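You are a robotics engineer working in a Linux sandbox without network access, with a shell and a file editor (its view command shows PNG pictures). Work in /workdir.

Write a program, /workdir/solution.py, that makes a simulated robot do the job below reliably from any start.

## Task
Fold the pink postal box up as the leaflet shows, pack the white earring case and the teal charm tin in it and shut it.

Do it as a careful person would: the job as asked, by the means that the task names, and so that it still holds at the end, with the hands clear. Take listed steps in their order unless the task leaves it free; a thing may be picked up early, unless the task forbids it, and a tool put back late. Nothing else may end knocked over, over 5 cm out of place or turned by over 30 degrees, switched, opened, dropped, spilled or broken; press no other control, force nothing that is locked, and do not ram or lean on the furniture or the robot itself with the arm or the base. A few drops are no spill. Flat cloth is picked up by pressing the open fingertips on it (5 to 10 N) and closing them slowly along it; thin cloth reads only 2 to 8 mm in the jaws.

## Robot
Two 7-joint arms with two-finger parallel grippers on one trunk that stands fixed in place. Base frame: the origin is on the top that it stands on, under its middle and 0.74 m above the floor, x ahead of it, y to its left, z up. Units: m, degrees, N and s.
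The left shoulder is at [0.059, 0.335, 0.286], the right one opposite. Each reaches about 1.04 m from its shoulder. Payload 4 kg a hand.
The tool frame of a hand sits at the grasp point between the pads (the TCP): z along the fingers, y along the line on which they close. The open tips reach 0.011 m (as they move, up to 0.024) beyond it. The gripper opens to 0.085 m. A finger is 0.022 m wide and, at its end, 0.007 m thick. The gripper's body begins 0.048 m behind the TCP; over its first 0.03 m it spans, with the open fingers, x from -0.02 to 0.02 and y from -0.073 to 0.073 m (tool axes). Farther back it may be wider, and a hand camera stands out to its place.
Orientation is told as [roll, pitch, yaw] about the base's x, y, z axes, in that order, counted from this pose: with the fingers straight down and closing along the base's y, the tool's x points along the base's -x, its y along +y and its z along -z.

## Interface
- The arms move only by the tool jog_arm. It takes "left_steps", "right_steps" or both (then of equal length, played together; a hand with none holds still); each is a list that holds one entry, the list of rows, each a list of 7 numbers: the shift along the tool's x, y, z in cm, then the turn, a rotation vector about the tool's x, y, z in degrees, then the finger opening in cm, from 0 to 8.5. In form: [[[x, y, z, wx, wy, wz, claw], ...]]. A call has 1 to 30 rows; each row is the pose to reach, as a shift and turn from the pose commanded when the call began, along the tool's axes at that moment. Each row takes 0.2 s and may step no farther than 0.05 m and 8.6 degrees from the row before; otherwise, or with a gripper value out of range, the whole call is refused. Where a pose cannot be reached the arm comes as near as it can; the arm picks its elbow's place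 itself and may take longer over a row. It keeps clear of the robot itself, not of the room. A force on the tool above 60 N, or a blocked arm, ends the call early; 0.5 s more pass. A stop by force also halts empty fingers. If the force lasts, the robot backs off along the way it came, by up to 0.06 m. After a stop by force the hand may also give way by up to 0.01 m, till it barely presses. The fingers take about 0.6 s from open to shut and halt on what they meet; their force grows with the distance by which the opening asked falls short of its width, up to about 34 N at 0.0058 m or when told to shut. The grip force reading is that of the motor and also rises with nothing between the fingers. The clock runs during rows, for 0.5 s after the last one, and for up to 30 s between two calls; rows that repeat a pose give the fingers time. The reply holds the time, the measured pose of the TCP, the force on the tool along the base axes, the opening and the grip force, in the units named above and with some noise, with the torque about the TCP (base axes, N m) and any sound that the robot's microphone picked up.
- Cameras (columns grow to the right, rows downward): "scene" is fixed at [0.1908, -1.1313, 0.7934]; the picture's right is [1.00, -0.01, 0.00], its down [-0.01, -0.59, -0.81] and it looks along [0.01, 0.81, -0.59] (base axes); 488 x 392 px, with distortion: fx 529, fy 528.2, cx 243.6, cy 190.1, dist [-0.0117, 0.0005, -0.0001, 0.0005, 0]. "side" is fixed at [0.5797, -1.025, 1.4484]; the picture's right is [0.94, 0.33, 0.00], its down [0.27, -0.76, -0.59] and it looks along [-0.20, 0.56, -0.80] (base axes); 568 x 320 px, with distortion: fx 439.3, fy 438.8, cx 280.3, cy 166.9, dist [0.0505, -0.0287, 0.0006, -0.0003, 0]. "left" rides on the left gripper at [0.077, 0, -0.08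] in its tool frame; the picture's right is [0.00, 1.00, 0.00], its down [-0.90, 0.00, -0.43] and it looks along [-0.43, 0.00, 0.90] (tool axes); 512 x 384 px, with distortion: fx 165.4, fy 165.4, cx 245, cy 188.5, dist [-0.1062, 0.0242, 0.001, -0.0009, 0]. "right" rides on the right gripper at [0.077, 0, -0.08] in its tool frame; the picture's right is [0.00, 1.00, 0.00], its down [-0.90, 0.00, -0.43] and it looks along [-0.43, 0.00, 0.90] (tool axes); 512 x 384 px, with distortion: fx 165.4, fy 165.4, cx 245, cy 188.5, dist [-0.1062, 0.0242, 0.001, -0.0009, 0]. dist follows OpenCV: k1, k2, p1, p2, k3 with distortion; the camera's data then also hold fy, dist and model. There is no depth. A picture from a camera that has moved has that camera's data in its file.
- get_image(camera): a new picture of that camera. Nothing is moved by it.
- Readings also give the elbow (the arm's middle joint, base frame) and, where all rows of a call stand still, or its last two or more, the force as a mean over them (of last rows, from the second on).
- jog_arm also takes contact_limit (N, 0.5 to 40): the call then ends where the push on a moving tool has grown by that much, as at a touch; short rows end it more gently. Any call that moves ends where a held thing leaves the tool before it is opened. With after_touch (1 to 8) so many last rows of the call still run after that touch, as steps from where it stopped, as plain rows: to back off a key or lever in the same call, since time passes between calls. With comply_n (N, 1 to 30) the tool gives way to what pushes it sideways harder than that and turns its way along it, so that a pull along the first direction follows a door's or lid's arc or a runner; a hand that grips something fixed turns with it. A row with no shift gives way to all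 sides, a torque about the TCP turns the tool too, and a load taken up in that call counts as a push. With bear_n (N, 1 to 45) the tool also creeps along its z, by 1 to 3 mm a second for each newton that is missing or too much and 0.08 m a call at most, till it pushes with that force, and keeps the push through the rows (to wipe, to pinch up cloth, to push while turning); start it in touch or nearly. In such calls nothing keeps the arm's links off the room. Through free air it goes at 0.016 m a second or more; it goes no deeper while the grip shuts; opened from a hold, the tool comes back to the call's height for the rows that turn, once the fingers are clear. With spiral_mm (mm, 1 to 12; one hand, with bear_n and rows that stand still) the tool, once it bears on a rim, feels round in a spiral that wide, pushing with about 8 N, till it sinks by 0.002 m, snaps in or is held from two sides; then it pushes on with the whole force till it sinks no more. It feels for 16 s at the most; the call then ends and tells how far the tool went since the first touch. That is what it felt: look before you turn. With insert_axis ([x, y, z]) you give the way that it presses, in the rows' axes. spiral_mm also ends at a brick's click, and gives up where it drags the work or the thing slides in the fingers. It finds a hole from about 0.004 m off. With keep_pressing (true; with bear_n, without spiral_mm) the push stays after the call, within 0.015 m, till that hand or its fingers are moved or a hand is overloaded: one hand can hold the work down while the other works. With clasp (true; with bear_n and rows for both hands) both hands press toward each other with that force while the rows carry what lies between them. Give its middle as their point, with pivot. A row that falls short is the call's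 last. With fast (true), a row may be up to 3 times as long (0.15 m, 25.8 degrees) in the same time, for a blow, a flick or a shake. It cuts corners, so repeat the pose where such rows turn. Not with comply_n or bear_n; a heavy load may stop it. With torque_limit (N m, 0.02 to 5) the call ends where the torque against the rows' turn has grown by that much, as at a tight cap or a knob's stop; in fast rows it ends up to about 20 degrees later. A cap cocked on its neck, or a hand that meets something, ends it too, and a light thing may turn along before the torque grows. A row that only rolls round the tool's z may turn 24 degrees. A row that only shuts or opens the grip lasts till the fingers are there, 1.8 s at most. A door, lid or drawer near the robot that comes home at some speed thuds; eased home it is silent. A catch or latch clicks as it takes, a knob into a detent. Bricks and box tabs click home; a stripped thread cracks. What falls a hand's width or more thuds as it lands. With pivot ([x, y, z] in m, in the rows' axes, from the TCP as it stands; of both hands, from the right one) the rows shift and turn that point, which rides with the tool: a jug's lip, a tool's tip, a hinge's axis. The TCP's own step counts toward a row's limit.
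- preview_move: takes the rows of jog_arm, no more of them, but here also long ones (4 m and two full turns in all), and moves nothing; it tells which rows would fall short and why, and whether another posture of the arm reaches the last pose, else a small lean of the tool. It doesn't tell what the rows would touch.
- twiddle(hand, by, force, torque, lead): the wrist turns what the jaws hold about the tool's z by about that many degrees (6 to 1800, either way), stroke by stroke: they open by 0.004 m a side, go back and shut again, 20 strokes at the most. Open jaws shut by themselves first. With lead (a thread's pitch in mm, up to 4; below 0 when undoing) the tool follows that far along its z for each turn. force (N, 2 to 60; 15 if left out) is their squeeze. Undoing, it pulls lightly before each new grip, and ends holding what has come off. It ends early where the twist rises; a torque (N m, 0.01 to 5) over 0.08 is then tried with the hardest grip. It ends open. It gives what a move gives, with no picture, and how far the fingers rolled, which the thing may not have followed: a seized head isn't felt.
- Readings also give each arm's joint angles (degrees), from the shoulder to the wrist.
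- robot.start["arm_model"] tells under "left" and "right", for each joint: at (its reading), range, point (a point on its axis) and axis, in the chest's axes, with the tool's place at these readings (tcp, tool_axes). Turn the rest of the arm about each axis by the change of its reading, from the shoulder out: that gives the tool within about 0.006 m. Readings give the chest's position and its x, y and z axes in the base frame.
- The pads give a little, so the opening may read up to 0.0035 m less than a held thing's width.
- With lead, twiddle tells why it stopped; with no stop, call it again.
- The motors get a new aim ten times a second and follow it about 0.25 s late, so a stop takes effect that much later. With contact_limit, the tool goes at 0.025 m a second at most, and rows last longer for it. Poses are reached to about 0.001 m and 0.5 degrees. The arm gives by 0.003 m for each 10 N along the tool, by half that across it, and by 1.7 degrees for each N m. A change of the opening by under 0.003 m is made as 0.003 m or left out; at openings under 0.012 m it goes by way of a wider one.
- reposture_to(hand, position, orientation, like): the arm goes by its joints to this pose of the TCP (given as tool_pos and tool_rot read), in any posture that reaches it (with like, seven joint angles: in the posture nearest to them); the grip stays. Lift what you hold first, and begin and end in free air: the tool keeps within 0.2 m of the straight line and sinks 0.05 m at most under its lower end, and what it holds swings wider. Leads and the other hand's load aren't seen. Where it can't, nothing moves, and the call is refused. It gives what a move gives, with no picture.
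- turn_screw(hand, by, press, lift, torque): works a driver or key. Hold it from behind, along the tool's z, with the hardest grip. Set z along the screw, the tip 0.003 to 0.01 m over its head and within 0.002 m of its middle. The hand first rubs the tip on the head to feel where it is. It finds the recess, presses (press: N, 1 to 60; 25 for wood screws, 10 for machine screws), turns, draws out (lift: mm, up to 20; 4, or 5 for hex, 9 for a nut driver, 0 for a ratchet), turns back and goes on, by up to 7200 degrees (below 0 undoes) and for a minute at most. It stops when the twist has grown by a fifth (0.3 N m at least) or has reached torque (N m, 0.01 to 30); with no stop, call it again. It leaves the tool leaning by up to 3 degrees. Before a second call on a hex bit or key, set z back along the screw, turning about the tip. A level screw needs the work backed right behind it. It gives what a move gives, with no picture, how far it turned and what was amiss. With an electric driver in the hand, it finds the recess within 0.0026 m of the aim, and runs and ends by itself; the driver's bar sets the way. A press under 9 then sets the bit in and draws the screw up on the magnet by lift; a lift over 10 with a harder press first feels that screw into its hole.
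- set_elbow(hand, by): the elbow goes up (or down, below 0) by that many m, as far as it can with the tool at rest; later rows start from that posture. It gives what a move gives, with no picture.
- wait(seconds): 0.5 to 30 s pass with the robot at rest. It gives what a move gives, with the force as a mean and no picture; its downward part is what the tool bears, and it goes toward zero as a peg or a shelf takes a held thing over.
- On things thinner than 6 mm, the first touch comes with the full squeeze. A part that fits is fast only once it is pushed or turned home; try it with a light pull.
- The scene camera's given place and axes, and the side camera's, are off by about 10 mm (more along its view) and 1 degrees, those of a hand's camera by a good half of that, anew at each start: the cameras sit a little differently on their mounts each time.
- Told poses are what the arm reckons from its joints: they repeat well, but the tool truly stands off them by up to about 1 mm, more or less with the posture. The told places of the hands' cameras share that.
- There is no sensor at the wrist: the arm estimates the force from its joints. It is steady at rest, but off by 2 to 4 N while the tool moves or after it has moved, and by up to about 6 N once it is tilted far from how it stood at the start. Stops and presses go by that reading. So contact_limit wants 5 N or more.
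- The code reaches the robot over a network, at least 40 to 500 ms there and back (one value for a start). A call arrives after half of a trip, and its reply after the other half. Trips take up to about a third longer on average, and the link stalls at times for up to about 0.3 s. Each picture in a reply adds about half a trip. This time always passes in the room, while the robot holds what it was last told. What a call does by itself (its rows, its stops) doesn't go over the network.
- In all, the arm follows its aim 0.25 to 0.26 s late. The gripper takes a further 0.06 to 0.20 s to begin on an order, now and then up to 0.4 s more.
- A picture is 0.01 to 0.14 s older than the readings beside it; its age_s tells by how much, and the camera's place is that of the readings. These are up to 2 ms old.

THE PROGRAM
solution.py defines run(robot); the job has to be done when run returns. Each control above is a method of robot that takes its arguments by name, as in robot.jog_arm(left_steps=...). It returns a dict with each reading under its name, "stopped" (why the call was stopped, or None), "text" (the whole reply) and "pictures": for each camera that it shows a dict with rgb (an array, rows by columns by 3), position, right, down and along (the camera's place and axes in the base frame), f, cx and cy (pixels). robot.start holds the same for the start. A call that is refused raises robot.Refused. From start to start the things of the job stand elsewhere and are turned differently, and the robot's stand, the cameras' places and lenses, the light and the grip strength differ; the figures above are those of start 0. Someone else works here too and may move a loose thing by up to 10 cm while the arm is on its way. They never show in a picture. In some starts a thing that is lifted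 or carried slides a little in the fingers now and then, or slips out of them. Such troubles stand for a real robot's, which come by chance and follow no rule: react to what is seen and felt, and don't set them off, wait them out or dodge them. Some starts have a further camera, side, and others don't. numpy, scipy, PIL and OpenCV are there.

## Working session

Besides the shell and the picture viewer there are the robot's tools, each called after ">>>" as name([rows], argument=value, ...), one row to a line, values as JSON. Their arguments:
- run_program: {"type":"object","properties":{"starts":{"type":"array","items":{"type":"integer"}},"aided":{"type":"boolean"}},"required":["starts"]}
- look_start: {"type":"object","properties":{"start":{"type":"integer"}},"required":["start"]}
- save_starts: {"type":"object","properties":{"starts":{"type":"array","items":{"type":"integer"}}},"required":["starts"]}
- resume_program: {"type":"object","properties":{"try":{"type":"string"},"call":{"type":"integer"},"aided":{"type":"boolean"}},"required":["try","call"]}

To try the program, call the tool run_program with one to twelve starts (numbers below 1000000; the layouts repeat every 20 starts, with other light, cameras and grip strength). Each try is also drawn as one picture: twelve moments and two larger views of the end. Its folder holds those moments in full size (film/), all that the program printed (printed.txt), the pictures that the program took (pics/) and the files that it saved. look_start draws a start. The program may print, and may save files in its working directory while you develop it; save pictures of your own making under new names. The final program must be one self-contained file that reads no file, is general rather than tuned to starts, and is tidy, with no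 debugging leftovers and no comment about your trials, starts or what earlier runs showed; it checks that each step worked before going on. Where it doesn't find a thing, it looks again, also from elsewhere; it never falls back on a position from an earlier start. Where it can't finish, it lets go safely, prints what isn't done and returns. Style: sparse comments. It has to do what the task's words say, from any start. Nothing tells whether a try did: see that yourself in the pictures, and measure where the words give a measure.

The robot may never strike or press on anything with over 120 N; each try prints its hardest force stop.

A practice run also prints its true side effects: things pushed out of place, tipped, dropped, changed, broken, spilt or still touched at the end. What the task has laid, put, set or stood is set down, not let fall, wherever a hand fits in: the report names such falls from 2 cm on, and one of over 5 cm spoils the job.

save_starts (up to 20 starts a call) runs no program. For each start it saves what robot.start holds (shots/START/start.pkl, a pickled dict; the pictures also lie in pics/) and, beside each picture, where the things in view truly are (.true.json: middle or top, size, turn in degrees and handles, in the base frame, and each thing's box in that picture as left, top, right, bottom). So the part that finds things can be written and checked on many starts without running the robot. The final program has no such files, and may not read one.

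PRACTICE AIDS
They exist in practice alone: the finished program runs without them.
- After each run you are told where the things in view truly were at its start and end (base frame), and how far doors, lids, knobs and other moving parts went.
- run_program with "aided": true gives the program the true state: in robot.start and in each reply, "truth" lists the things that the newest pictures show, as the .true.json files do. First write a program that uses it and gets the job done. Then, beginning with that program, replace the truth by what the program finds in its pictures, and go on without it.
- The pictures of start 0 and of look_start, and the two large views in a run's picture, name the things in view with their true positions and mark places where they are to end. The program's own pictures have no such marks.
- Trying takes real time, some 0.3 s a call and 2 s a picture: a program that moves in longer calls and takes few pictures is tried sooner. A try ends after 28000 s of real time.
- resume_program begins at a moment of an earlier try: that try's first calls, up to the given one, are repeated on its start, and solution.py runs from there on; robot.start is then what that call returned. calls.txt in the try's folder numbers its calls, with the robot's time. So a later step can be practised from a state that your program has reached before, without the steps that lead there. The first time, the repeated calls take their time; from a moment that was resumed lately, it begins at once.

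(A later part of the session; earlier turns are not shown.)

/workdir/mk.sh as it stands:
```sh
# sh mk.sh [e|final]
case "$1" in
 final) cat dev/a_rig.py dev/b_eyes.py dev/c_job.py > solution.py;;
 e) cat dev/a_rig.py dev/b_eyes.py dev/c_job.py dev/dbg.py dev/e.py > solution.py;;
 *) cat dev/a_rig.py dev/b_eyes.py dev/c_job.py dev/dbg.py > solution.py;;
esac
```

```bash
cd /workdir && cat dev/dbg.py; ls; ls tries | tail -20
```

```text
import builtins, time, sys, pickle
_LOG = open("log.txt", "w"); _ELB = open("elbow.txt", "w")
np.set_printoptions(precision=1, suppress=True, linewidth=200)
def log(*a): builtins.print(*a, file=_LOG, flush=True)
def print(*a): log("   # PRINT", *a); builtins.print(*a)
def caller():
    f = sys._getframe(2); first = None
    while f:
        if isinstance(f.f_locals.get("self"), Job): return "%s+%d" % (f.f_code.co_name, f.f_lineno - f.f_code.co_firstlineno)
        f = f.f_back
    return ""
class Spy:
    def __init__(s, robot):
        s.r = robot; s.start = robot.start; s.Refused = robot.Refused; s.truth = {}; s.n = 0; s.t = 0; s.s = None; s.pics = []
        s.mock = type(robot).__name__ == "Mock"
        if "left_tool_pos" not in s.start: s.start = robot.wait(seconds=0.5)
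        s.take(s.start)
    def take(s, rep):
        if "left_tool_pos" in rep: s.s = rep; s.t = rep["t"]
        t = rep.get("truth")
        if t:
            for x in (t["things"] if isinstance(t, dict) else t): s.truth[x["name"].replace("pink postal box ", "")] = dict(x, t=s.t)
    def __getattr__(s, name):
        f = getattr(s.r, name)
        def g(**kw):
            t0 = s.t; rep = f(**kw); s.n += 1; s.take(rep); who = caller()
            if name != "get_image":
                builtins.print(s.n, name, who, "%.1f" % (s.t - t0), *("%.0f" % v for h in HANDS for v in [*(1000 * np.array(rep[h + "_elbow"])), *rep[h + "_joint angles"]]), file=_ELB, flush=True)
                if rep["left_elbow"][1] > .365: log("   #%d" % s.n, who, "ELBOW %.0f" % (1000 * rep["left_elbow"][1]))
                extra = [l for l in rep["text"].split("\n") if l and not l.startswith(("t:", "left_", "right_", "chest", "stops so far", "hardest press", "left joints allow", "right joints allow"))]
                if name != "set_elbow" and (extra or rep["stopped"]): log("   #%d" % s.n, who, str(extra)[:200])
                if not who.startswith(("overhead", "approach")) and name != "set_elbow": s.show(who)
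            else: s.pics.append((kw["camera"], rep["pictures"][kw["camera"]]))
            return rep
        return g
    last = {}
    def changed(s, n, v):
        if np.abs(s.last.get(n, 0) - v).max() < 1.5: return False
        s.last[n] = v; return True
    def show(s, tag=""):
        T = s.truth; out = ["#%d" % s.n, tag]
        for n in ("pink postal box", *THING.values()):
            if n in T:
                b = T[n]; v = np.r_[np.round(np.array(b["centre"]) * 1000), b["yaw"], b.get("tilt") or 0]
                if s.changed(n, v): out.append(n.split()[-1] + "(%d,%d,%d,%d,%d)" % tuple(v))
        out += ["%s=%.0f" % ("".join(w[0] for w in n.split()), x["now"]) for n, x in sorted(T.items()) if "now" in x and s.changed(n, x["now"])]
        out += ["F%.0f,%.0f,%.0f" % tuple(s.s[h + "_force"]) + (" w%.1f" % (1000 * s.s[h + "_gripper_width"])) * int(s.s[h + "_gripper_width"] > .002) for h in HANDS]
        for h in HANDS:
            q = np.array(s.s[h + "_joint angles"])
            if q[1] < 4 or q[5] < 8 or abs(q[[2, 4]]).max() > 80 or abs(q[6]) > 150: out.append("Q" + h[0] + ",".join("%.0f" % v for v in q))
        log(*out)

NAMES = {"front": "front wall", "top": "wall top", "inner": "inner wall", "back": "back wall", "lid": "lid", "flap": "lid flap"}
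for k, n in ((1, "right"), (-1, "left")):
    NAMES.update({("side", k): n + " side", ("wing", k): n + " lid wing", ("ear", k, 1): n + " back ear", ("ear", k, -1): n + " front ear"})
def true_state(T):
    b = T["pink postal box"]; st = {k: T.get(n, {}).get("now", 0.0) for k, n in NAMES.items()}
    tilt = b.get("tilt") or 0; tilt = tilt if tilt > 5 else 0
    if tilt: tilt = st["back"]
    c = 1000 * np.array(b["centre"]); yaw = b["yaw"]
    if not tilt and "back wall" in T and "front wall" in T:
        P = [(PARTS[k].outline[[0, -1]].mean(0), 1000 * np.array(T[NAMES[k]]["pivot"])) for k in PARTS if k != "floor" and k[0] not in ("ear", "wing") and NAMES[k] in T and T[NAMES[k]]["t"] == b["t"] and (PARTS[k].parent == "floor" or abs(st[PARTS[k].parent]) + abs(st.get(PARTS[PARTS[k].parent].parent, 0)) < 3)] + [(np.zeros(3), c)]
        a, w = (np.array([p[i][0] + 1j * p[i][1] for p in P]) for i in (0, 1)); r = ((w - w.mean()) * (a - a.mean()).conj()).sum(); r /= abs(r)
        o = w.mean() - r * a.mean(); c = np.array([o.real, o.imag, 0]); yaw = np.degrees(np.angle(r))
    c = c - rot(Z, yaw) @ Y * 66.5 * (1 - cos(tilt))
    return dict(st, x=c[0], y=c[1], yaw=yaw, tipped=int(tilt > 0))
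THING = {"tray": "order board", "earring case": "white earring case", "charm tin": "teal charm tin"}
def short(k): return k if isinstance(k, str) else k[0][0] + "".join("+" if i > 0 else "-" for i in k[1:])
def true_place(T, thing): b = T[THING[thing.name]]; return Place(1000 * b["centre"][0], 1000 * b["centre"][1], b["yaw"])
#END
_fit = fit
def fit(*a, **k):
    r = _fit(*a, **k); fit.last = max(r, fit.last) if getattr(a[1], 'args', (0, 1))[1] is False else r; return r
_Eyes = Eyes
class Eyes(_Eyes):
    def take(s, hands=HANDS):
        S = s.arms.robot
        if S.mock: return []
        S.pics = []; V = super().take(hands)
        pickle.dump(dict(pics=S.pics, poses={h: tuple(s.arms.pose(h)) for h in HANDS}, truth=S.truth, box=s.box, mounts=s.mounts, locked=s.locked, things={k: tuple(v) for k, v in s.things.items()}), open("look%03d.pkl" % S.n, "wb"))
        return V
    def search(s):
        S = s.arms.robot
        if not S.mock: log("   search"); super().search()
        elif not s.things: s.box.update(true_state(S.truth))
    def follow(s, changed=(), guesses=({},), calibrate=False):
        S = s.arms.robot
        if S.mock:
            for c in changed: s.box[c] = {"back": 40, "lid": 92}.get(c, 85)
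            if "back" in changed: s.box["tipped"] = 1
            if "lid" in guesses[0]: s.box.update(guesses[0])
            if s.box["y"] < -50: s.box["tipped"] = 0
            if len(guesses) > 2 and "front" in changed: s.locked.update(LATCHED); s.box.update(LATCHED)
            return True
        ok = super().follow(changed, guesses, calibrate); B = s.box; out = ["#%d LOOK t=%.0f" % (S.n, S.t), "" if ok else "LOST", "a%.2f" % fit.last, "(%.0f,%.0f,%.0f)" % place_of(B)]
        if "pink postal box" in S.truth:
            T = true_state(S.truth)
            out += ["err %.1f,%.1f,%.1f" % (B["x"] - T["x"], B["y"] - T["y"], wrap(B["yaw"] - T["yaw"]))] + ["%s:%.0f/%.0f" % (short(k), B[k], T[k]) for k in NAMES if abs(B[k] - T[k]) > 6 or k in changed]
        else: out += ["%s:%.0f" % (short(k), B[k]) for k in changed]
        log(*out, *(s.mounts.values() if calibrate else ())); return ok
    def find(s, thing):
        S = s.arms.robot
        if S.mock: s.things[thing.name] = true_place(S.truth, thing); return True
        ok = super().find(thing); out = ["#%d FIND" % S.n, thing.name, "a%.2f" % fit.last, "(%.0f,%.0f,%.0f)" % s.things[thing.name] if ok else "none"]
        if ok and THING[thing.name] in S.truth:
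            d = np.subtract(s.things[thing.name], true_place(S.truth, thing)); out.append("err %.1f,%.1f,%.1f" % (d[0], d[1], wrap(d[2], thing.period) * (thing is not TIN)))
        log(*out); return ok
_Job = Job
class Job(_Job):
    def put(s, n, p, yaw):
        x = [t for t in s.arms.robot.r.T if t["name"] == n][0]; x["centre"] = p / 1000; x["yaw"] = yaw
    def slide_tray(s, b):
        super().slide_tray(b)
        if s.arms.robot.mock:
            for n, y in zip(THING.values(), (0, 44, -44)): s.put(n, b.world([0, y, 0]), b.yaw)
    def put_in(s, thing):
        super().put_in(thing)
        if s.arms.robot.mock: s.put(THING[thing.name], s.box.world([SLOTS[thing.name], 0, 0]), s.box.yaw)
_run = run
def run(robot): _run(Spy(robot))
def resumed(robot, mounts, box_home, tray_home):
    S = Spy(robot); J = Job(S); E = J.eyes
    for h, m in zip(HANDS, mounts): E.mounts[h][:] = m
    S.get_image(camera="scene"); S.get_image(camera="left"); S.get_image(camera="right")
    E.box.update(true_state(S.truth)); E.things = {t.name: true_place(S.truth, t) for t in (TRAY, CASE, TIN) if THING[t.name] in S.truth}
    E.things.setdefault("tray", TRAY_ASIDE)
    if E.box["top"] > 70: E.box.update(LATCHED); E.locked.update(LATCHED)
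    J.box_home, J.tray_home = Place(*box_home), Place(*tray_home)
    return S, J
def go_on(J, first):
    steps = "fold_sides lock_front fold_back fold_lid pack shut return_tray".split()
    for name in steps[steps.index(first):]: getattr(J, name)()
    print("DONE")
bend.py
ce.py
cs.py
data
dev
fv.py
j6.py
keep
kin.py
lg.sh
lk.py
mk.sh
mock.py
mockall.sh
mont.py
old
ortho.py
outl.py
pics
res.py
runs
shots
sm.py
sm.sh
solution.py
start0
tools_truth.py
topdown.py
v
vs.sh
vt.pyls: cannot access 'tries': No such file or directory
```

```bash
cd /workdir && cat lg.sh sm.py lk.py; ls runs | tail -12; sh lg.sh 066_start126 190 245
```

```text
# sh lg.sh TRY FROM TO
awk -F'#' -v a=$2 -v b=$3 '{n=$2+0} n>=a && n<=b' runs/$1/log.txt | sed 's/ Q.*//; s/; the commanded.*//' | cut -c1-${4:-150}
"""python3 sm.py N : terse summary of the last N tries"""
import sys,glob,os,re,numpy as np
for d in sorted(glob.glob('runs/*'),key=lambda d:(d[5:8],os.path.getmtime(d)))[-int(sys.argv[1]):]:
    out=[]; errs=[]
    for l in open(d+'/log.txt'):
        n=re.search(r'#(\d+)',l); n=n[1] if n else ''
        if ' LOOK' in l:
            a=float(re.search(r' a([\d.]+)',l)[1]); e=re.search(r'err (\S+)',l); e=eval(e[1]) if e else (0,0,0); errs.append(e)
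            parts=re.findall(r'\S+:-?\d+(?:/-?\d+)?',l); parts=[p for p in parts if p not in ' '.join(out) and not(p[0]=='e' and (':0/-' in p or p[:4] in ' '.join(out)))]
            out.append(n+('LOST' if 'LOST' in l else '')+('a%.2f'%a if a<.75 else '')+(str(e) if max(map(abs,e))>3 else '')+(' '+' '.join(parts) if parts else re.search(r'\(.*?\)',l)[0]))
        elif ' FIND' in l:
            e=re.search(r'err (\S+)',l); e=eval(e[1]) if e else (0,0,0)
            out.append(n+re.search(r'(\w+) a\d',l)[1]+('?' if 'none' in l else '')+(str(e) if max(map(abs,e))>3.5 else ''))
        elif l.startswith('   #') and 'left the tool' not in l or 'PRINT' in l: out.append('<'+l.strip()[1:130]+'>')
    ok=r'\d+( ?(s.:8[4-9]|e..:(8[2-9]|9\d)|front:(39|4[0-3])|back:4[1-4]|w.:(8[5-9]|9[01])|flap:(5[4-9]|6[0-2]))(/\d+)?| w-:(79|8\d)/88|\(24\d,-(9[89]|10\d),2[45]\d\)|(case|tin)\?)$'
    out=['+' if re.match(ok,o) else o for o in out]
    print('==',d,'mean err',np.mean(errs,0).round(1) if errs else ''); print(' '.join(re.sub(r'^\d+(case|tin|tray)$','.',re.sub(r'<\d+ roll_front.*click.*','CLICK',o)) for o in out))
"""python3 lk.py scale files... -> v/m.png (pictures of look pickles)"""
import sys,pickle,numpy as np,cv2
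sc=float(sys.argv[1]); R=[]
for f in sys.argv[2:]:
    P=[p['rgb'] for h,p in pickle.load(open(f,'rb'))['pics']]
    R.append(np.hstack([cv2.resize(p,(int(512*sc),int(384*sc)),interpolation=cv2.INTER_CUBIC) for p in (P*2)[:2]]))
cv2.imwrite('v/m.png',np.vstack(R)[...,::-1])
065_start103
065_start109
065_start111
065_start118
065_start124
065_start135
066_start105
066_start110
066_start112
066_start115
066_start126
066_start134
#192 LOOK t=375  a0.79 (293,-2,93) err -0.5,-0.3,0.3 front:41/41 e++:0/-11 e-+:0/-12
#195 begin+4 F0,-1,2 F1,-0,2
#196 begin+5 F-2,4,28 F0,-0,3
#197 roll_front+14 fw=91 iw=13 lfe=98 ls=83 rfe=98 wt=35 F-2,4,28 F1,-1,6 w41.6
#198 roll_front+20 fw=89 iw=47 lfe=90 ls=90 rfe=90 rs=90 wt=97 F-2,3,28 F-1,-0,4 w27.2
#199 roll_front+21 iw=53 F-2,3,28 F-2,0,2 w34.6
#200 roll_front+23 iw=63 F-2,3,28 F2,-0,0 w26.9
#201 roll_front+23 iw=76 wt=88 F-2,3,28 F1,-0,-0 w23.7
#202 roll_front+23 iw=99 wt=73 F-2,3,27 F2,-1,-1 w16.3
#203 roll_front+23 iw=111 wt=69 F-3,3,25 F3,-2,2 w9.3
#204 roll_front+23 F-3,2,25 F-1,-2,3 w9.3
#205 roll_front+28 iw=109 F-3,3,25 F-0,0,-1 w30.4
#206 roll_front+30 F-3,2,25 F-0,1,-0
#207 roll_front+31 F-3,2,25 F-2,-1,13
#208 roll_front+32 F-0,-0,2 F0,0,-1
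#215 LOOK t=423  a0.85 (297,-3,93) err 4.5,-0.1,0.2 front:100/90 top:100/70 inner:91/109 e++:0/-11 e-+:0/-12
#219 begin+4 F-0,-1,3 F-1,-1,3 w60.2
#220 begin+5 F-3,1,23 F-0,0,3 w60.2
#221 roll_front+19 F-3,1,23 F2,0,2 w60.2
#222 roll_front+20 F-3,1,23 F-0,0,-0 w26.9
#223 roll_front+21 F-3,1,23 F-0,-0,2 w33.9
#224 roll_front+23 F-3,1,23 F0,0,1 w25.9
#225 roll_front+23 F-3,1,23 F-0,1,1 w19.8
#226 roll_front+23 F-3,1,23 F-1,0,0 w12.2
#227 roll_front+23 F-3,1,23 F-3,-1,5 w9.3
#228 roll_front+23 F-3,-0,22 F-7,-0,5 w9.3
#229 roll_front+28 iw=104 wt=75 F-3,-0,22 F-0,1,-1 w30.1
#230 roll_front+30 F-3,-0,22 F-2,0,1
#231 roll_front+31 iw=99 wt=80 F-3,-0,22 F-3,-1,12
   #232 roll_front+32 ['heard: click, click']
#232 roll_front+32 F-1,1,1 F-1,-0,-1
#239 LOOK t=470  a0.89 (294,-3,93) err 0.7,-0.2,0.5 e++:0/-11 e-+:0/-12
#243 carry+13 F-2,-1,2 F-1,0,1 w35.8
#244 carry+14 F-2,-1,2 F-2,0,0 w9.6
#245 carry+20 F-2,-1,2 F-2,0,0 w9.6
```

```bash
cd /workdir && tail -42 runs/066_start105/log.txt | cut -c1-220; cat vs.sh; cat vt.py
```

```text
#369 FIND charm tin a1.00 (246,239,-2) err -1.1,0.6,-0.0
#371 put_in+18 F2,2,-0 w69.8 F-0,-2,1
#372 FIND charm tin a1.00 (245,238,-15) err -1.8,-0.5,-0.0
#373 put_in+22 F3,0,0 w69.8 F-0,-2,1
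#374 put_in+23 F1,0,-0 w69.8 F-0,-2,1
#375 put_in+24 F1,1,3 w53.8 F-0,-2,1
#376 put_in+28 tin(247,238,46,-90,0) F2,0,-1 w53.8 F-0,-2,1
#377 put_in+29 tin(278,29,46,169,0) F1,2,0 w53.8 F-0,-2,1
#378 put_in+31 tin(255,-69,70,169,1) F3,1,1 w53.8 F-0,-2,1
#379 put_in+32 tin(255,-68,11,169,0) F1,1,3 w53.8 F-0,-2,1
#380 put_in+33 case(239,-133,12,167,0) F1,0,1 w62.4 F-0,-2,1
#381 put_in+34 F2,1,-1 w62.4 F-0,-2,1
#386 LOOK t=741  a0.91 (244,-100,257) err -1.8,-0.9,0.3 e-+:79/86
#386 FIND earring case a0.97 (239,-133,77) err -0.1,-0.0,0.3
#386 FIND charm tin a0.96 (254,-68,-19) err 0.1,-0.5,0.0
#390 push_lid+15 F4,0,-0 F1,-1,-1
#393 push_lid+16 F2,0,1 F2,-2,-1
#394 push_lid+17 F2,1,13 F2,-1,-1
#395 push_lid+18 bw=90 l=47 rbe=90 F1,2,14 F3,-3,1
#396 push_lid+20 box(245,-99,2,-104,0) case(237,-133,12,166,0) tin(253,-68,12,168,0) iw=96 F1,2,1 F2,-2,2
#397 push_lid+21 l=62 F-0,2,2 F2,-5,-1
#398 push_lid+22 lbe=90 F1,-1,1 F1,-4,-0
#399 push_lid+23 box(247,-101,2,-107,0) case(238,-134,12,163,0) tin(257,-70,12,165,0) lf=100 F1,1,1 F4,-5,2
#400 push_lid+25 case(236,-135,12,162,0) l=74 lf=106 F-0,1,1 F5,-4,4
#401 push_lid+26 box(245,-101,2,-109,0) tin(255,-71,12,164,0) l=75 lf=99 F3,-1,0 F3,-3,2
#402 push_lid+27 box(242,-101,2,-109,0) case(232,-134,12,161,0) l=92 lf=88 F3,-1,0 F1,-3,6
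#403 push_lid+28 F3,-1,0 F1,-3,6
#404 push_lid+29 F3,-1,0 F-0,-3,0
#409 LOOK t=788  a0.91 (243,-99,251) err 0.9,1.5,0.2 e++:82/90 w-:81/88
#414 FIND tray a0.98 (290,239,90) err 0.2,0.6,-0.1
#417 drag+11 F1,-0,0 F0,-2,0
#418 drag+12 tin(253,-71,12,163,0) l=93 lf=87 F2,-1,2 F0,-2,0
#419 drag+13 box(144,-129,2,-110,0) case(133,-163,12,160,0) tin(155,-99,12,163,0) F3,-2,6 F0,-2,0
#420 drag+15 F3,-2,-1 F0,-2,0
#426 LOOK t=807  a0.94 (145,-130,251) err 1.7,-0.4,1.1 back:101/90 lid:78/94 flap:51/87 e++:82/90
#429 slide_tray+9 F2,1,2 w19.9 F0,-2,0
#430 slide_tray+10 F-0,1,0 w5.5 F0,-2,0
#431 slide_tray+12 board(274,62,6,-85,0) F2,4,4 w5.5 F0,-2,0
#432 slide_tray+13 F2,1,-0 w19.9 F0,-2,0
#438 FIND tray a0.98 (275,62,95) err 0.6,0.1,0.2
#443 LOOK t=833  a0.96 (146,-130,251) err 1.9,-0.2,1.1 back:101/90 lid:79/94 e++:81/90
   # PRINT The box is folded, packed and shut.
# sh vs.sh FLAG dirs...
f=$1; shift; echo "$@" | tr ' ' '\n' | xargs -P2 -I{} python3 vt.py $f data/{}
"""offline vision test: python3 vt.py [-f] [-s] [-v] data/DIR... (priors = truth + noise)"""
import sys,glob,pickle,time
exec(open('dev/a_rig.py').read()+open('dev/b_eyes.py').read()+open('dev/c_job.py').read())
np.set_printoptions(precision=1,suppress=True,linewidth=200)
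src=open('dev/dbg.py').read(); exec(src[src.index('NAMES = {'):src.index('#END')])
_fit=fit
def fit(*a,**k):
    r=_fit(*a,**k); fit.last=max(r,fit.last) if getattr(a[1],'args',(0,1))[1] is False else r; return r
def load(E,f):
    d=pickle.load(open(f,'rb'))
    return [View(p,Pose(*d['poses'][h]),E.mounts[h]) for h,p in d['pics']],true_state(d['truth']),d
def draw(E,d,faces,name,sc=2):
    out=[]
    for (h,p),v,F in zip(d['pics'],E.views[-2:],faces[-2:]):
        im=cv2.resize(p['rgb'],None,fx=sc,fy=sc,interpolation=cv2.INTER_CUBIC)
        for f in F:
            for u in v.project(f[0]): cv2.circle(im,tuple(np.round((u+.5)*sc-.5).astype(int).tolist()),0,(0,0,255),1)
        out.append(im)
    cv2.imwrite(name,np.hstack(out)[...,::-1])
def eyes_for(D):
    E=Eyes(None); F=sorted(glob.glob(D+'/look*.pkl')); d=pickle.load(open(F[-1],'rb'))
    if 'mounts' in d: E.mounts=d['mounts']
    elif D.endswith('_5'): E.mounts={'left':np.array([2.2,.4,-7.1,-.6,.4,-.4]),'right':np.array([7.1,-1.6,14.1,-.7,.2,-.2])}
    else:
        E.views=sum((load(E,f)[0] for f in F[7:10]),[]); E.box.update(load(E,F[8])[1]); E.follow(calibrate=True)
    return E,F
if __name__=='__main__':
  rs=np.random.RandomState(0)
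  for D in [a for a in sys.argv[1:] if a[0]!='-']:
    E,F=eyes_for(D); R=[]; notes=[]; prev=None; FR={t.name:[] for t in (TRAY,CASE,TIN)}
    for f in F:
        E.views,T,d=load(E,f); n=f[-7:-4]
        if '-f' in sys.argv:
            for th in (TRAY,CASE,TIN):
                t=d['truth'].get(THING[th.name])
                if not t or 'order board' not in d['truth'] or T['lid']>50 or t['t']<d['truth']['pink postal box']['t']: continue
                E.things={TRAY.name:true_place(d['truth'],TRAY)}; P=true_place(d['truth'],th)
                if not any(v.sample(v.clear,v.project(P.world(at_height(th.outline,20)))[None]).all() for v in E.views): continue
                ok=E.find(th); e=np.subtract(E.things[th.name],P) if ok else np.zeros(3); e[2]=wrap(e[2],th.period)*(th is not TIN)
                FR[th.name].append((fit.last,*e))
                if not ok or abs(e).max()>3.5: notes.append('%s %s a%.2f %s'%(n,th.colour,fit.last,e if ok else 'none'))
            continue
        if len(E.views)<2: continue
        E.locked=set(LATCHED) if T['inner']>80 else set()
        ch=[k for k in NAMES if k not in E.locked and prev and abs(T[k]-prev[k])>10][:1] if '-s' in sys.argv else []
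        prev=T; E.box.update(T); E.box.update({k:T[k]+rs.randn()*s for k,s in zip(SPOT,(4,4,1.5))}); E.box.update({k:LATCHED[k] for k in E.locked})
        E.search=lambda:None
        ok=E.follow(ch); B=E.box; e=np.array([B['x']-T['x'],B['y']-T['y'],wrap(B['yaw']-T['yaw'])]); R.append((fit.last,*e))
        bad=['%s%.0f/%.0f'%(short(k)+':',B[k],T[k]) for k in NAMES if k not in E.locked and (abs(B[k]-T[k])>(12,2.5)[k in ch])]
        if not ok or abs(e).max()>3 or bad or fit.last<.7: notes.append('%s a%.2f %s %s'%(n,fit.last,e if abs(e).max()>3 else '',' '.join(bad)))
        if '-v' in sys.argv: draw(E,d,box_faces(B,E.views),'v/f%s.png'%n)
    for k,r in ({'box':R} if R else FR).items():
        A=np.array(r)
        if len(A): print(D,k,len(A),'agree %.2f min %.2f'%(A[:,0].mean(),A[:,0].min()),'rms',np.sqrt((A[:,1:]**2).mean(0)),'mean',A[:,1:].mean(0))
    print('   ',' | '.join(notes)[:900])
```

```bash
cd /workdir && for d in runs/06[3-6]_*; do echo == $d; grep -E "roll_front\+(2[3-9]|3[0-9])|click" $d/log.txt | sed 's/ Q.*//; s/roll_front//' | grep -E "iw=|wt=|click|\+3[01]" | tail -5 | cut -c1-90; done 2>&1 | head -130
```

```text
== runs/063_start100
#222 +26 iw=98 wt=74 F3,2,21 F2,-2,-1 w16.8
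#223 +26 fw=90 iw=110 wt=70 F3,3,21 F2,-2,-0 w9.2
#225 +31 iw=102 wt=77 F3,3,21 F1,-0,1 w30.4
   #227 +34 ['heard: click, click']
#227 +34 iw=98 wt=81 F3,3,21 F-2,-1,13
== runs/063_start116
#224 +26 iw=100 wt=73 F-2,2,25 F3,-3,-1 w16.0
#225 +26 fw=90 iw=110 wt=70 F-3,2,25 F4,-3,-2 w9.2
#227 +31 iw=101 wt=78 F-3,2,25 F-1,-0,0 w30.0
   #229 +34 ['heard: click, click']
#229 +34 iw=98 wt=81 F-3,2,26 F-3,-2,13
== runs/063_start137
#190 +26 iw=101 wt=72 F-1,2,23 F4,-1,-1 w15.2
#191 +26 fw=90 iw=111 wt=69 F-1,3,22 F4,-2,0 w9.3
#193 +31 iw=102 wt=77 F-1,3,22 F-0,1,2 w30.4
   #195 +34 ['heard: click, click']
#195 +34 iw=98 wt=81 F-1,3,22 F-2,-4,13
== runs/064_start101
#183 +23 box(295,-9,2,91,0) fw=90 iw=110 wt=70 F-3,4,24 F4,-2,-2 w9.1
#185 +28 iw=102 wt=77 F-2,4,24 F0,0,-1 w30.1
#186 +30 F-2,4,24 F0,-0,-0
   #187 +31 ['heard: click, click']
#187 +31 iw=98 wt=81 F-2,4,24 F-2,-2,10
== runs/064_start107
#185 +23 fw=90 iw=109 wt=71 F-4,2,26 F6,1,-1 w9.4
#187 +28 iw=102 wt=78 F-4,2,26 F0,0,-1 w30.4
#188 +30 F-4,2,26 F2,0,-1
   #189 +31 ['heard: click, click']
#189 +31 iw=98 wt=81 F-4,2,26 F-1,-3,12
== runs/064_start113
#188 +23 fw=90 iw=109 wt=71 F-1,1,23 F1,-0,3 w9.1
#190 +28 iw=102 wt=78 F-1,1,23 F1,1,-1 w30.4
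#191 +30 F-1,1,23 F-1,-0,0
   #192 +31 ['heard: click, click']
#192 +31 iw=98 wt=81 F-1,1,23 F-2,-1,10
== runs/064_start122
#182 +23 fw=90 iw=109 F-4,3,27 F2,-2,2 w9.1
#184 +28 iw=102 wt=76 F-3,3,28 F-1,1,1 w30.0
#185 +30 F-3,3,28 F-1,-2,-0
   #186 +31 ['heard: click, click']
#186 +31 iw=98 wt=81 F-3,3,28 F-3,-3,12
== runs/065_start103
#184 +23 iw=109 wt=71 F-3,2,24 F0,-2,-1 w9.6
#186 +28 iw=102 wt=77 F-2,2,24 F-1,-1,-2 w30.4
#187 +30 F-2,2,24 F-2,-1,-1
   #188 +31 ['heard: click, click']
#188 +31 iw=98 wt=81 F-3,2,24 F-2,-3,9
== runs/065_start109
#181 +23 fw=90 iw=110 F-3,4,25 F4,-2,0 w9.2
#183 +28 iw=102 wt=77 F-3,4,25 F-0,1,-1 w30.4
#184 +30 F-3,4,26 F0,-1,0
   #185 +31 ['heard: click, click']
#185 +31 iw=98 wt=81 F-3,4,25 F-2,-4,12
== runs/065_start111
#201 +23 fw=90 iw=110 wt=70 F-4,2,24 F3,-2,-2 w9.2
#203 +28 iw=102 wt=77 F-4,2,25 F-1,-2,-4 w29.9
#204 +30 F-4,2,25 F1,1,2
   #205 +31 ['heard: click, click']
#205 +31 iw=98 wt=81 F-4,2,25 F-1,-3,15
== runs/065_start118
#190 +23 fw=90 iw=111 wt=69 F-0,2,23 F5,-1,1 w9.2
#192 +28 iw=103 wt=76 F-0,2,23 F1,1,1 w30.1
#193 +30 F-0,2,23 F1,-0,-0
   #194 +31 ['heard: click, click']
#194 +31 iw=98 wt=81 F-0,2,23 F-2,-1,10
== runs/065_start124
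#198 +23 fw=90 iw=110 wt=70 F-0,5,26 F4,-1,-4 w9.1
#200 +28 iw=102 wt=77 F-0,5,26 F1,-1,0 w30.4
#201 +30 F-0,5,26 F3,-1,1
   #202 +31 ['heard: click, click']
#202 +31 iw=98 wt=81 F-0,5,26 F-1,-3,13
== runs/065_start135
#198 +23 fw=90 iw=110 wt=71 F-2,0,24 F4,-2,-1 w9.2
#200 +28 iw=102 wt=77 F-1,0,24 F-1,0,0 w30.4
#201 +30 F-1,0,23 F-1,0,0
   #202 +31 ['heard: click, click']
#202 +31 iw=98 wt=81 F-1,0,24 F-2,-1,10
== runs/066_start105
#200 +23 fw=90 iw=110 F-1,2,18 F3,-5,3 w9.4
#202 +28 iw=102 wt=77 F-0,2,18 F-0,-2,-0 w30.0
#203 +30 F-0,2,18 F-0,-2,0
   #204 +31 ['heard: click, click']
#204 +31 iw=98 wt=81 F-0,2,18 F-3,-4,11
== runs/066_start110
#185 +23 fw=90 iw=111 wt=69 F-5,1,26 F4,-2,5 w9.2
#187 +28 iw=103 wt=76 F-5,1,25 F1,1,-1 w30.0
#188 +30 F-5,1,25 F-0,1,1
   #189 +31 ['heard: click, click']
#189 +31 iw=98 wt=81 F-5,1,25 F-1,-2,14
== runs/066_start112
#199 +23 fw=90 iw=109 rs=89 wt=71 F0,2,23 F0,-2,0 w9.2
#201 +28 iw=102 wt=77 F0,2,24 F-0,-1,-2 w30.4
#202 +30 F0,2,24 F-1,-2,0
   #203 +31 ['heard: click, click']
#203 +31 iw=98 wt=81 F0,2,23 F-2,-2,12
== runs/066_start115
#198 +23 iw=110 F-1,4,26 F5,-1,2 w9.3
#200 +28 iw=102 wt=77 F-1,3,27 F1,1,1 w30.3
#201 +30 rs=89 F-1,4,26 F1,0,1
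   #202 +31 ['heard: click, click']
#202 +31 iw=98 wt=81 F-1,3,26 F0,-1,12
== runs/066_start126
#207 +31 F-3,2,25 F-2,-1,13
#229 +28 iw=104 wt=75 F-3,-0,22 F-0,1,-1 w30.1
#230 +30 F-3,-0,22 F-2,0,1
#231 +31 iw=99 wt=80 F-3,-0,22 F-3,-1,12
   #232 +32 ['heard: click, click']
== runs/066_start134
#198 +23 fw=90 iw=109 wt=71 F-2,4,23 F-0,-1,-2 w9.2
#200 +28 iw=101 wt=78 F-2,4,23 F-3,-0,-0 w30.4
#201 +30 F-2,4,23 F-2,2,1
   #202 +31 ['heard: click, click']
#202 +31 iw=98 wt=81 F-2,4,23 F-5,-2,9
```

```bash
cd /workdir && sh mk.sh
```

```text
(no output)
```

>>> run_program(starts=[208,219,202,213,217,204,211,216,200,207], aided=true)

```text
start 208: the program ran to its end; ended at 908 s after 420 calls; force stops 0; side effects: none; picture: runs/067_start208/film.png
truly, at the start (base frame, m): pink postal box middle [0.303, -0.129, 0.002], turned 78.0 degrees; white earring case middle [0.184, 0.119, 0.017], turned 76.0 degrees; pink postal box inside top [0.301, -0.129, 0.003], turned 78.0 degrees; teal charm tin middle [0.27, 0.098, 0.017], turned 76.0 degrees; pink postal box right front ear middle [0.415, -0.043, 0.002], turned to -0.0 degrees (shut 90.0, open 0.0); pink postal box right side middle [0.325, -0.024, 0.002], turned to -0.0 degrees (shut 90.0, open 0.0); order board middle [0.228, 0.108, 0.006], turned 76.0 degrees; pink postal box wall top middle [0.421, -0.154, 0.002], turned to -0.0 degrees (shut 90.0, open 0.0); pink postal box inner wall middle [0.449, -0.159, 0.002], turned to -0.0 degrees (shut 90.0, open 0.0); pink postal box front wall middle [0.393, -0.148, 0.002], turned to -0.0 degrees (shut 90.0, open 0.0); pink postal box left front ear middle [0.372, -0.253, 0.002], turned to -0.0 degrees (shut 90.0, open 0.0); pink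 postal box right back ear middle [0.235, -0.006, 0.002], turned to 0.0 degrees (shut 90.0, open 0.0); pink postal box left side middle [0.281, -0.234, 0.002], turned to -0.0 degrees (shut 90.0, open 0.0); pink postal box back wall middle [0.213, -0.11, 0.002], turned to -0.0 degrees (shut 90.0, open 0.0); pink postal box left back ear middle [0.191, -0.215, 0.002], turned to 0.0 degrees (shut 90.0, open 0.0); pink postal box right lid wing middle [0.144, 0.002, 0.002], turned to 0.0 degrees (shut 90.0, open 0.0)
truly, at the end (base frame, m): pink postal box middle [0.246, -0.101, 0.002], turned -111.0 degrees; white earring case middle [0.235, -0.132, 0.012], turned -20.0 degrees; pink postal box inside top [0.247, -0.101, 0.003], turned -111.0 degrees; teal charm tin middle [0.258, -0.07, 0.012], turned -21.0 degrees; pink postal box left lid wing middle [0.278, -0.031, 0.032], turned to 90.2 degrees (shut 90.0, open 0.0); pink postal box left side middle [0.276, -0.025, 0.027], turned to 89.6 degrees (shut 90.0, open 0.0); pink postal box lid middle [0.252, -0.103, 0.051], turned to 93.5 degrees (shut 90.0, open 0.0); pink postal box wall top middle [0.187, -0.077, 0.053], turned to 82.2 degrees (shut 90.0, open 0.0); pink postal box left front ear middle [0.206, -0.029, 0.027], turned to 89.6 degrees (shut 90.0, open 0.0); pink postal box left back ear middle [0.324, -0.074, 0.027], turned to 89.4 degrees (shut 90.0, open 0.0); pink postal box lid flap middle [0.194, -0.08, 0.029], turned to 86.2 degrees (shut 90.0, open 0.0); pink postal box inner wall middle [0.19, -0.079, 0.028], turned to 96.9 degrees (shut 90.0, open 0.0); pink postal box front wall middle [0.184, -0.076, 0.027], turned to 89.5 degrees (shut 90.0, open 0.0); pink postal box back wall middle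 [0.309, -0.125, 0.027], turned to 87.6 degrees (shut 90.0, open 0.0); order board middle [0.228, 0.109, 0.006], turned 76.0 degrees; pink postal box right front ear middle [0.168, -0.126, 0.027], turned to 89.6 degrees (shut 90.0, open 0.0)
truly, parts that move: pink postal box right front ear turns from 90 (shut) to 0 (open) degrees: -0 at the start, -26.5 to 145.1 on the way, 89.6 at the end; pink postal box right side turns from 90 (shut) to 0 (open) degrees: -0 at the start, -0 to 145.7 on the way, 89.6 at the end; pink postal box wall top turns from 90 (shut) to 0 (open) degrees: -0 at the start, -0 to 97.3 on the way, 82.2 at the end; pink postal box inner wall turns from 90 (shut) to 0 (open) degrees: -0 at the start, -0 to 110 on the way, 96.9 at the end; pink postal box front wall turns from 90 (shut) to 0 (open) degrees: -0 at the start, -0 to 91 on the way, 89.5 at the end; pink postal box left front ear turns from 90 (shut) to 0 (open) degrees: -0 at the start, -27.9 to 145.8 on the way, 89.6 at the end; pink postal box right back ear turns from 90 (shut) to 0 (open) degrees: 0 at the start, -26.4 to 152 on the way, 89.4 at the end; pink postal box left side turns from 90 (shut) to 0 (open) degrees: -0 at the start, -0 to 146.6 on the way, 89.6 at the end
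The box is folded, packed and shut.

start 219: the program ran to its end; ended at 815 s after 422 calls; force stops 0; side effects: none; picture: runs/067_start219/film.png
truly, at the start (base frame, m): pink postal box middle [0.253, -0.165, 0.002], turned 91.0 degrees; white earring case middle [0.246, 0.168, 0.017], turned 36.0 degrees; pink postal box inside top [0.251, -0.165, 0.003], turned 91.0 degrees; teal charm tin middle [0.297, 0.097, 0.017], turned 36.0 degrees; order board middle [0.272, 0.132, 0.006], turned 36.0 degrees; pink postal box right front ear middle [0.344, -0.057, 0.002], turned to -0.0 degrees (shut 90.0, open 0.0); pink postal box inner wall middle [0.403, -0.164, 0.002], turned to -0.0 degrees (shut 90.0, open 0.0); pink postal box left front ear middle [0.347, -0.271, 0.002], turned to -0.0 degrees (shut 90.0, open 0.0); pink postal box wall top middle [0.374, -0.164, 0.002], turned to -0.0 degrees (shut 90.0, open 0.0); pink postal box front wall middle [0.345, -0.164, 0.002], turned to -0.0 degrees (shut 90.0, open 0.0); pink postal box right side middle [0.252, -0.058, 0.002], turned to -0.0 degrees (shut 90.0, open 0.0); pink postal box left side middle [0.254, -0.272, 0.002], turned to -0.0 degrees (shut 90.0, open 0.0); pink postal box right back ear middle [0.16, -0.059, 0.002], turned to 0.0 degrees (shut 90.0, open 0.0)
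truly, at the end (base frame, m): pink postal box middle [0.242, -0.102, 0.002], turned -114.0 degrees; white earring case middle [0.227, -0.134, 0.012], turned 156.0 degrees; pink postal box inside top [0.243, -0.103, 0.003], turned -114.0 degrees; teal charm tin middle [0.254, -0.072, 0.012], turned 153.0 degrees; pink postal box left lid wing middle [0.276, -0.033, 0.03], turned to 88.4 degrees (shut 90.0, open 0.0); pink postal box left side middle [0.275, -0.028, 0.027], turned to 89.6 degrees (shut 90.0, open 0.0); pink postal box lid middle [0.247, -0.105, 0.049], turned to 93.4 degrees (shut 90.0, open 0.0); pink postal box wall top middle [0.184, -0.077, 0.053], turned to 83.2 degrees (shut 90.0, open 0.0); pink postal box left front ear middle [0.205, -0.029, 0.027], turned to 89.6 degrees (shut 90.0, open 0.0); pink postal box left back ear middle [0.321, -0.08, 0.027], turned to 89.6 degrees (shut 90.0, open 0.0); pink postal box inner wall middle [0.187, -0.078, 0.028], turned to 95.9 degrees (shut 90.0, open 0.0); pink postal box lid flap middle [0.19, -0.08, 0.025], turned to 86.7 degrees (shut 90.0, open 0.0); pink postal box front wall middle [0.181, -0.075, 0.027], turned to 89.5 degrees (shut 90.0, open 0.0); order board middle [0.274, 0.131, 0.006], turned 36.0 degrees; pink postal box back wall middle [0.303, -0.129, 0.027], turned to 89.7 degrees (shut 90.0, open 0.0); pink postal box right front ear middle [0.163, -0.125, 0.027], turned to 89.6 degrees (shut 90.0, open 0.0)
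truly, parts that move: pink postal box right front ear turns from 90 (shut) to 0 (open) degrees: -0 at the start, -25.4 to 146.5 on the way, 89.6 at the end; pink postal box inner wall turns from 90 (shut) to 0 (open) degrees: -0 at the start, -0 to 110.2 on the way, 95.9 at the end; pink postal box left front ear turns from 90 (shut) to 0 (open) degrees: -0 at the start, -27.4 to 146.3 on the way, 89.6 at the end; pink postal box wall top turns from 90 (shut) to 0 (open) degrees: -0 at the start, -0 to 97.4 on the way, 83.2 at the end; pink postal box front wall turns from 90 (shut) to 0 (open) degrees: -0 at the start, -0 to 91.1 on the way, 89.5 at the end; pink postal box right side turns from 90 (shut) to 0 (open) degrees: -0 at the start, -0 to 145.3 on the way, 89.6 at the end; pink postal box left side turns from 90 (shut) to 0 (open) degrees: -0 at the start, -0 to 146 on the way, 89.6 at the end; pink postal box right back ear turns from 90 (shut) to 0 (open) degrees: 0 at the start, -25.3 to 152 on the way, 89.6 at the end
The box is folded, packed and shut.

start 202: the program ran to its end; ended at 875 s after 413 calls; force stops 0; side effects: none; picture: runs/067_start202/film.png
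truly, at the start (base frame, m): pink postal box middle [0.203, -0.154, 0.002], turned 92.0 degrees; white earring case middle [0.228, 0.122, 0.017], turned 52.0 degrees; pink postal box inside top [0.201, -0.154, 0.003], turned 92.0 degrees; teal charm tin middle [0.297, 0.068, 0.017], turned 52.0 degrees; pink postal box right front ear middle [0.291, -0.043, 0.002], turned to -0.0 degrees (shut 90.0, open 0.0); order board middle [0.264, 0.094, 0.006], turned 52.0 degrees; pink postal box inner wall middle [0.352, -0.148, 0.002], turned to -0.0 degrees (shut 90.0, open 0.0); pink postal box wall top middle [0.324, -0.149, 0.002], turned to -0.0 degrees (shut 90.0, open 0.0); pink postal box front wall middle [0.295, -0.15, 0.002], turned to -0.0 degrees (shut 90.0, open 0.0); pink postal box right side middle [0.198, -0.047, 0.002], turned to -0.0 degrees (shut 90.0, open 0.0); pink postal box left front ear middle [0.3, -0.257, 0.002], turned to -0.0 degrees (shut 90.0, open 0.0); pink postal box left side middle [0.207, -0.261, 0.002], turned to -0.0 degrees (shut 90.0, open 0.0); pink postal box right back ear middle [0.107, -0.051, 0.002], turned to 0.0 degrees (shut 90.0, open 0.0)
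truly, at the end (base frame, m): pink postal box middle [0.239, -0.102, 0.002], turned -111.0 degrees; white earring case middle [0.225, -0.135, 0.012], turned -21.0 degrees; pink postal box inside top [0.24, -0.103, 0.003], turned -111.0 degrees; teal charm tin middle [0.249, -0.071, 0.012], turned -17.0 degrees; pink postal box left lid wing middle [0.27, -0.031, 0.033], turned to 89.9 degrees (shut 90.0, open 0.0); pink postal box left side middle [0.267, -0.026, 0.027], turned to 89.7 degrees (shut 90.0, open 0.0); pink postal box lid middle [0.245, -0.105, 0.052], turned to 93.1 degrees (shut 90.0, open 0.0); pink postal box wall top middle [0.179, -0.08, 0.053], turned to 83.0 degrees (shut 90.0, open 0.0); pink postal box left front ear middle [0.198, -0.031, 0.027], turned to 89.6 degrees (shut 90.0, open 0.0); pink postal box left back ear middle [0.317, -0.075, 0.027], turned to 89.4 degrees (shut 90.0, open 0.0); pink postal box lid flap middle [0.187, -0.083, 0.03], turned to 86.6 degrees (shut 90.0, open 0.0); pink postal box inner wall middle [0.183, -0.081, 0.028], turned to 96.1 degrees (shut 90.0, open 0.0); pink postal box front wall middle [0.176, -0.079, 0.027], turned to 89.5 degrees (shut 90.0, open 0.0); pink postal box back wall middle [0.302, -0.126, 0.027], turned to 87.5 degrees (shut 90.0, open 0.0); order board middle [0.263, 0.092, 0.006], turned 52.0 degrees; pink postal box right front ear middle [0.161, -0.129, 0.027], turned to 89.6 degrees (shut 90.0, open 0.0)
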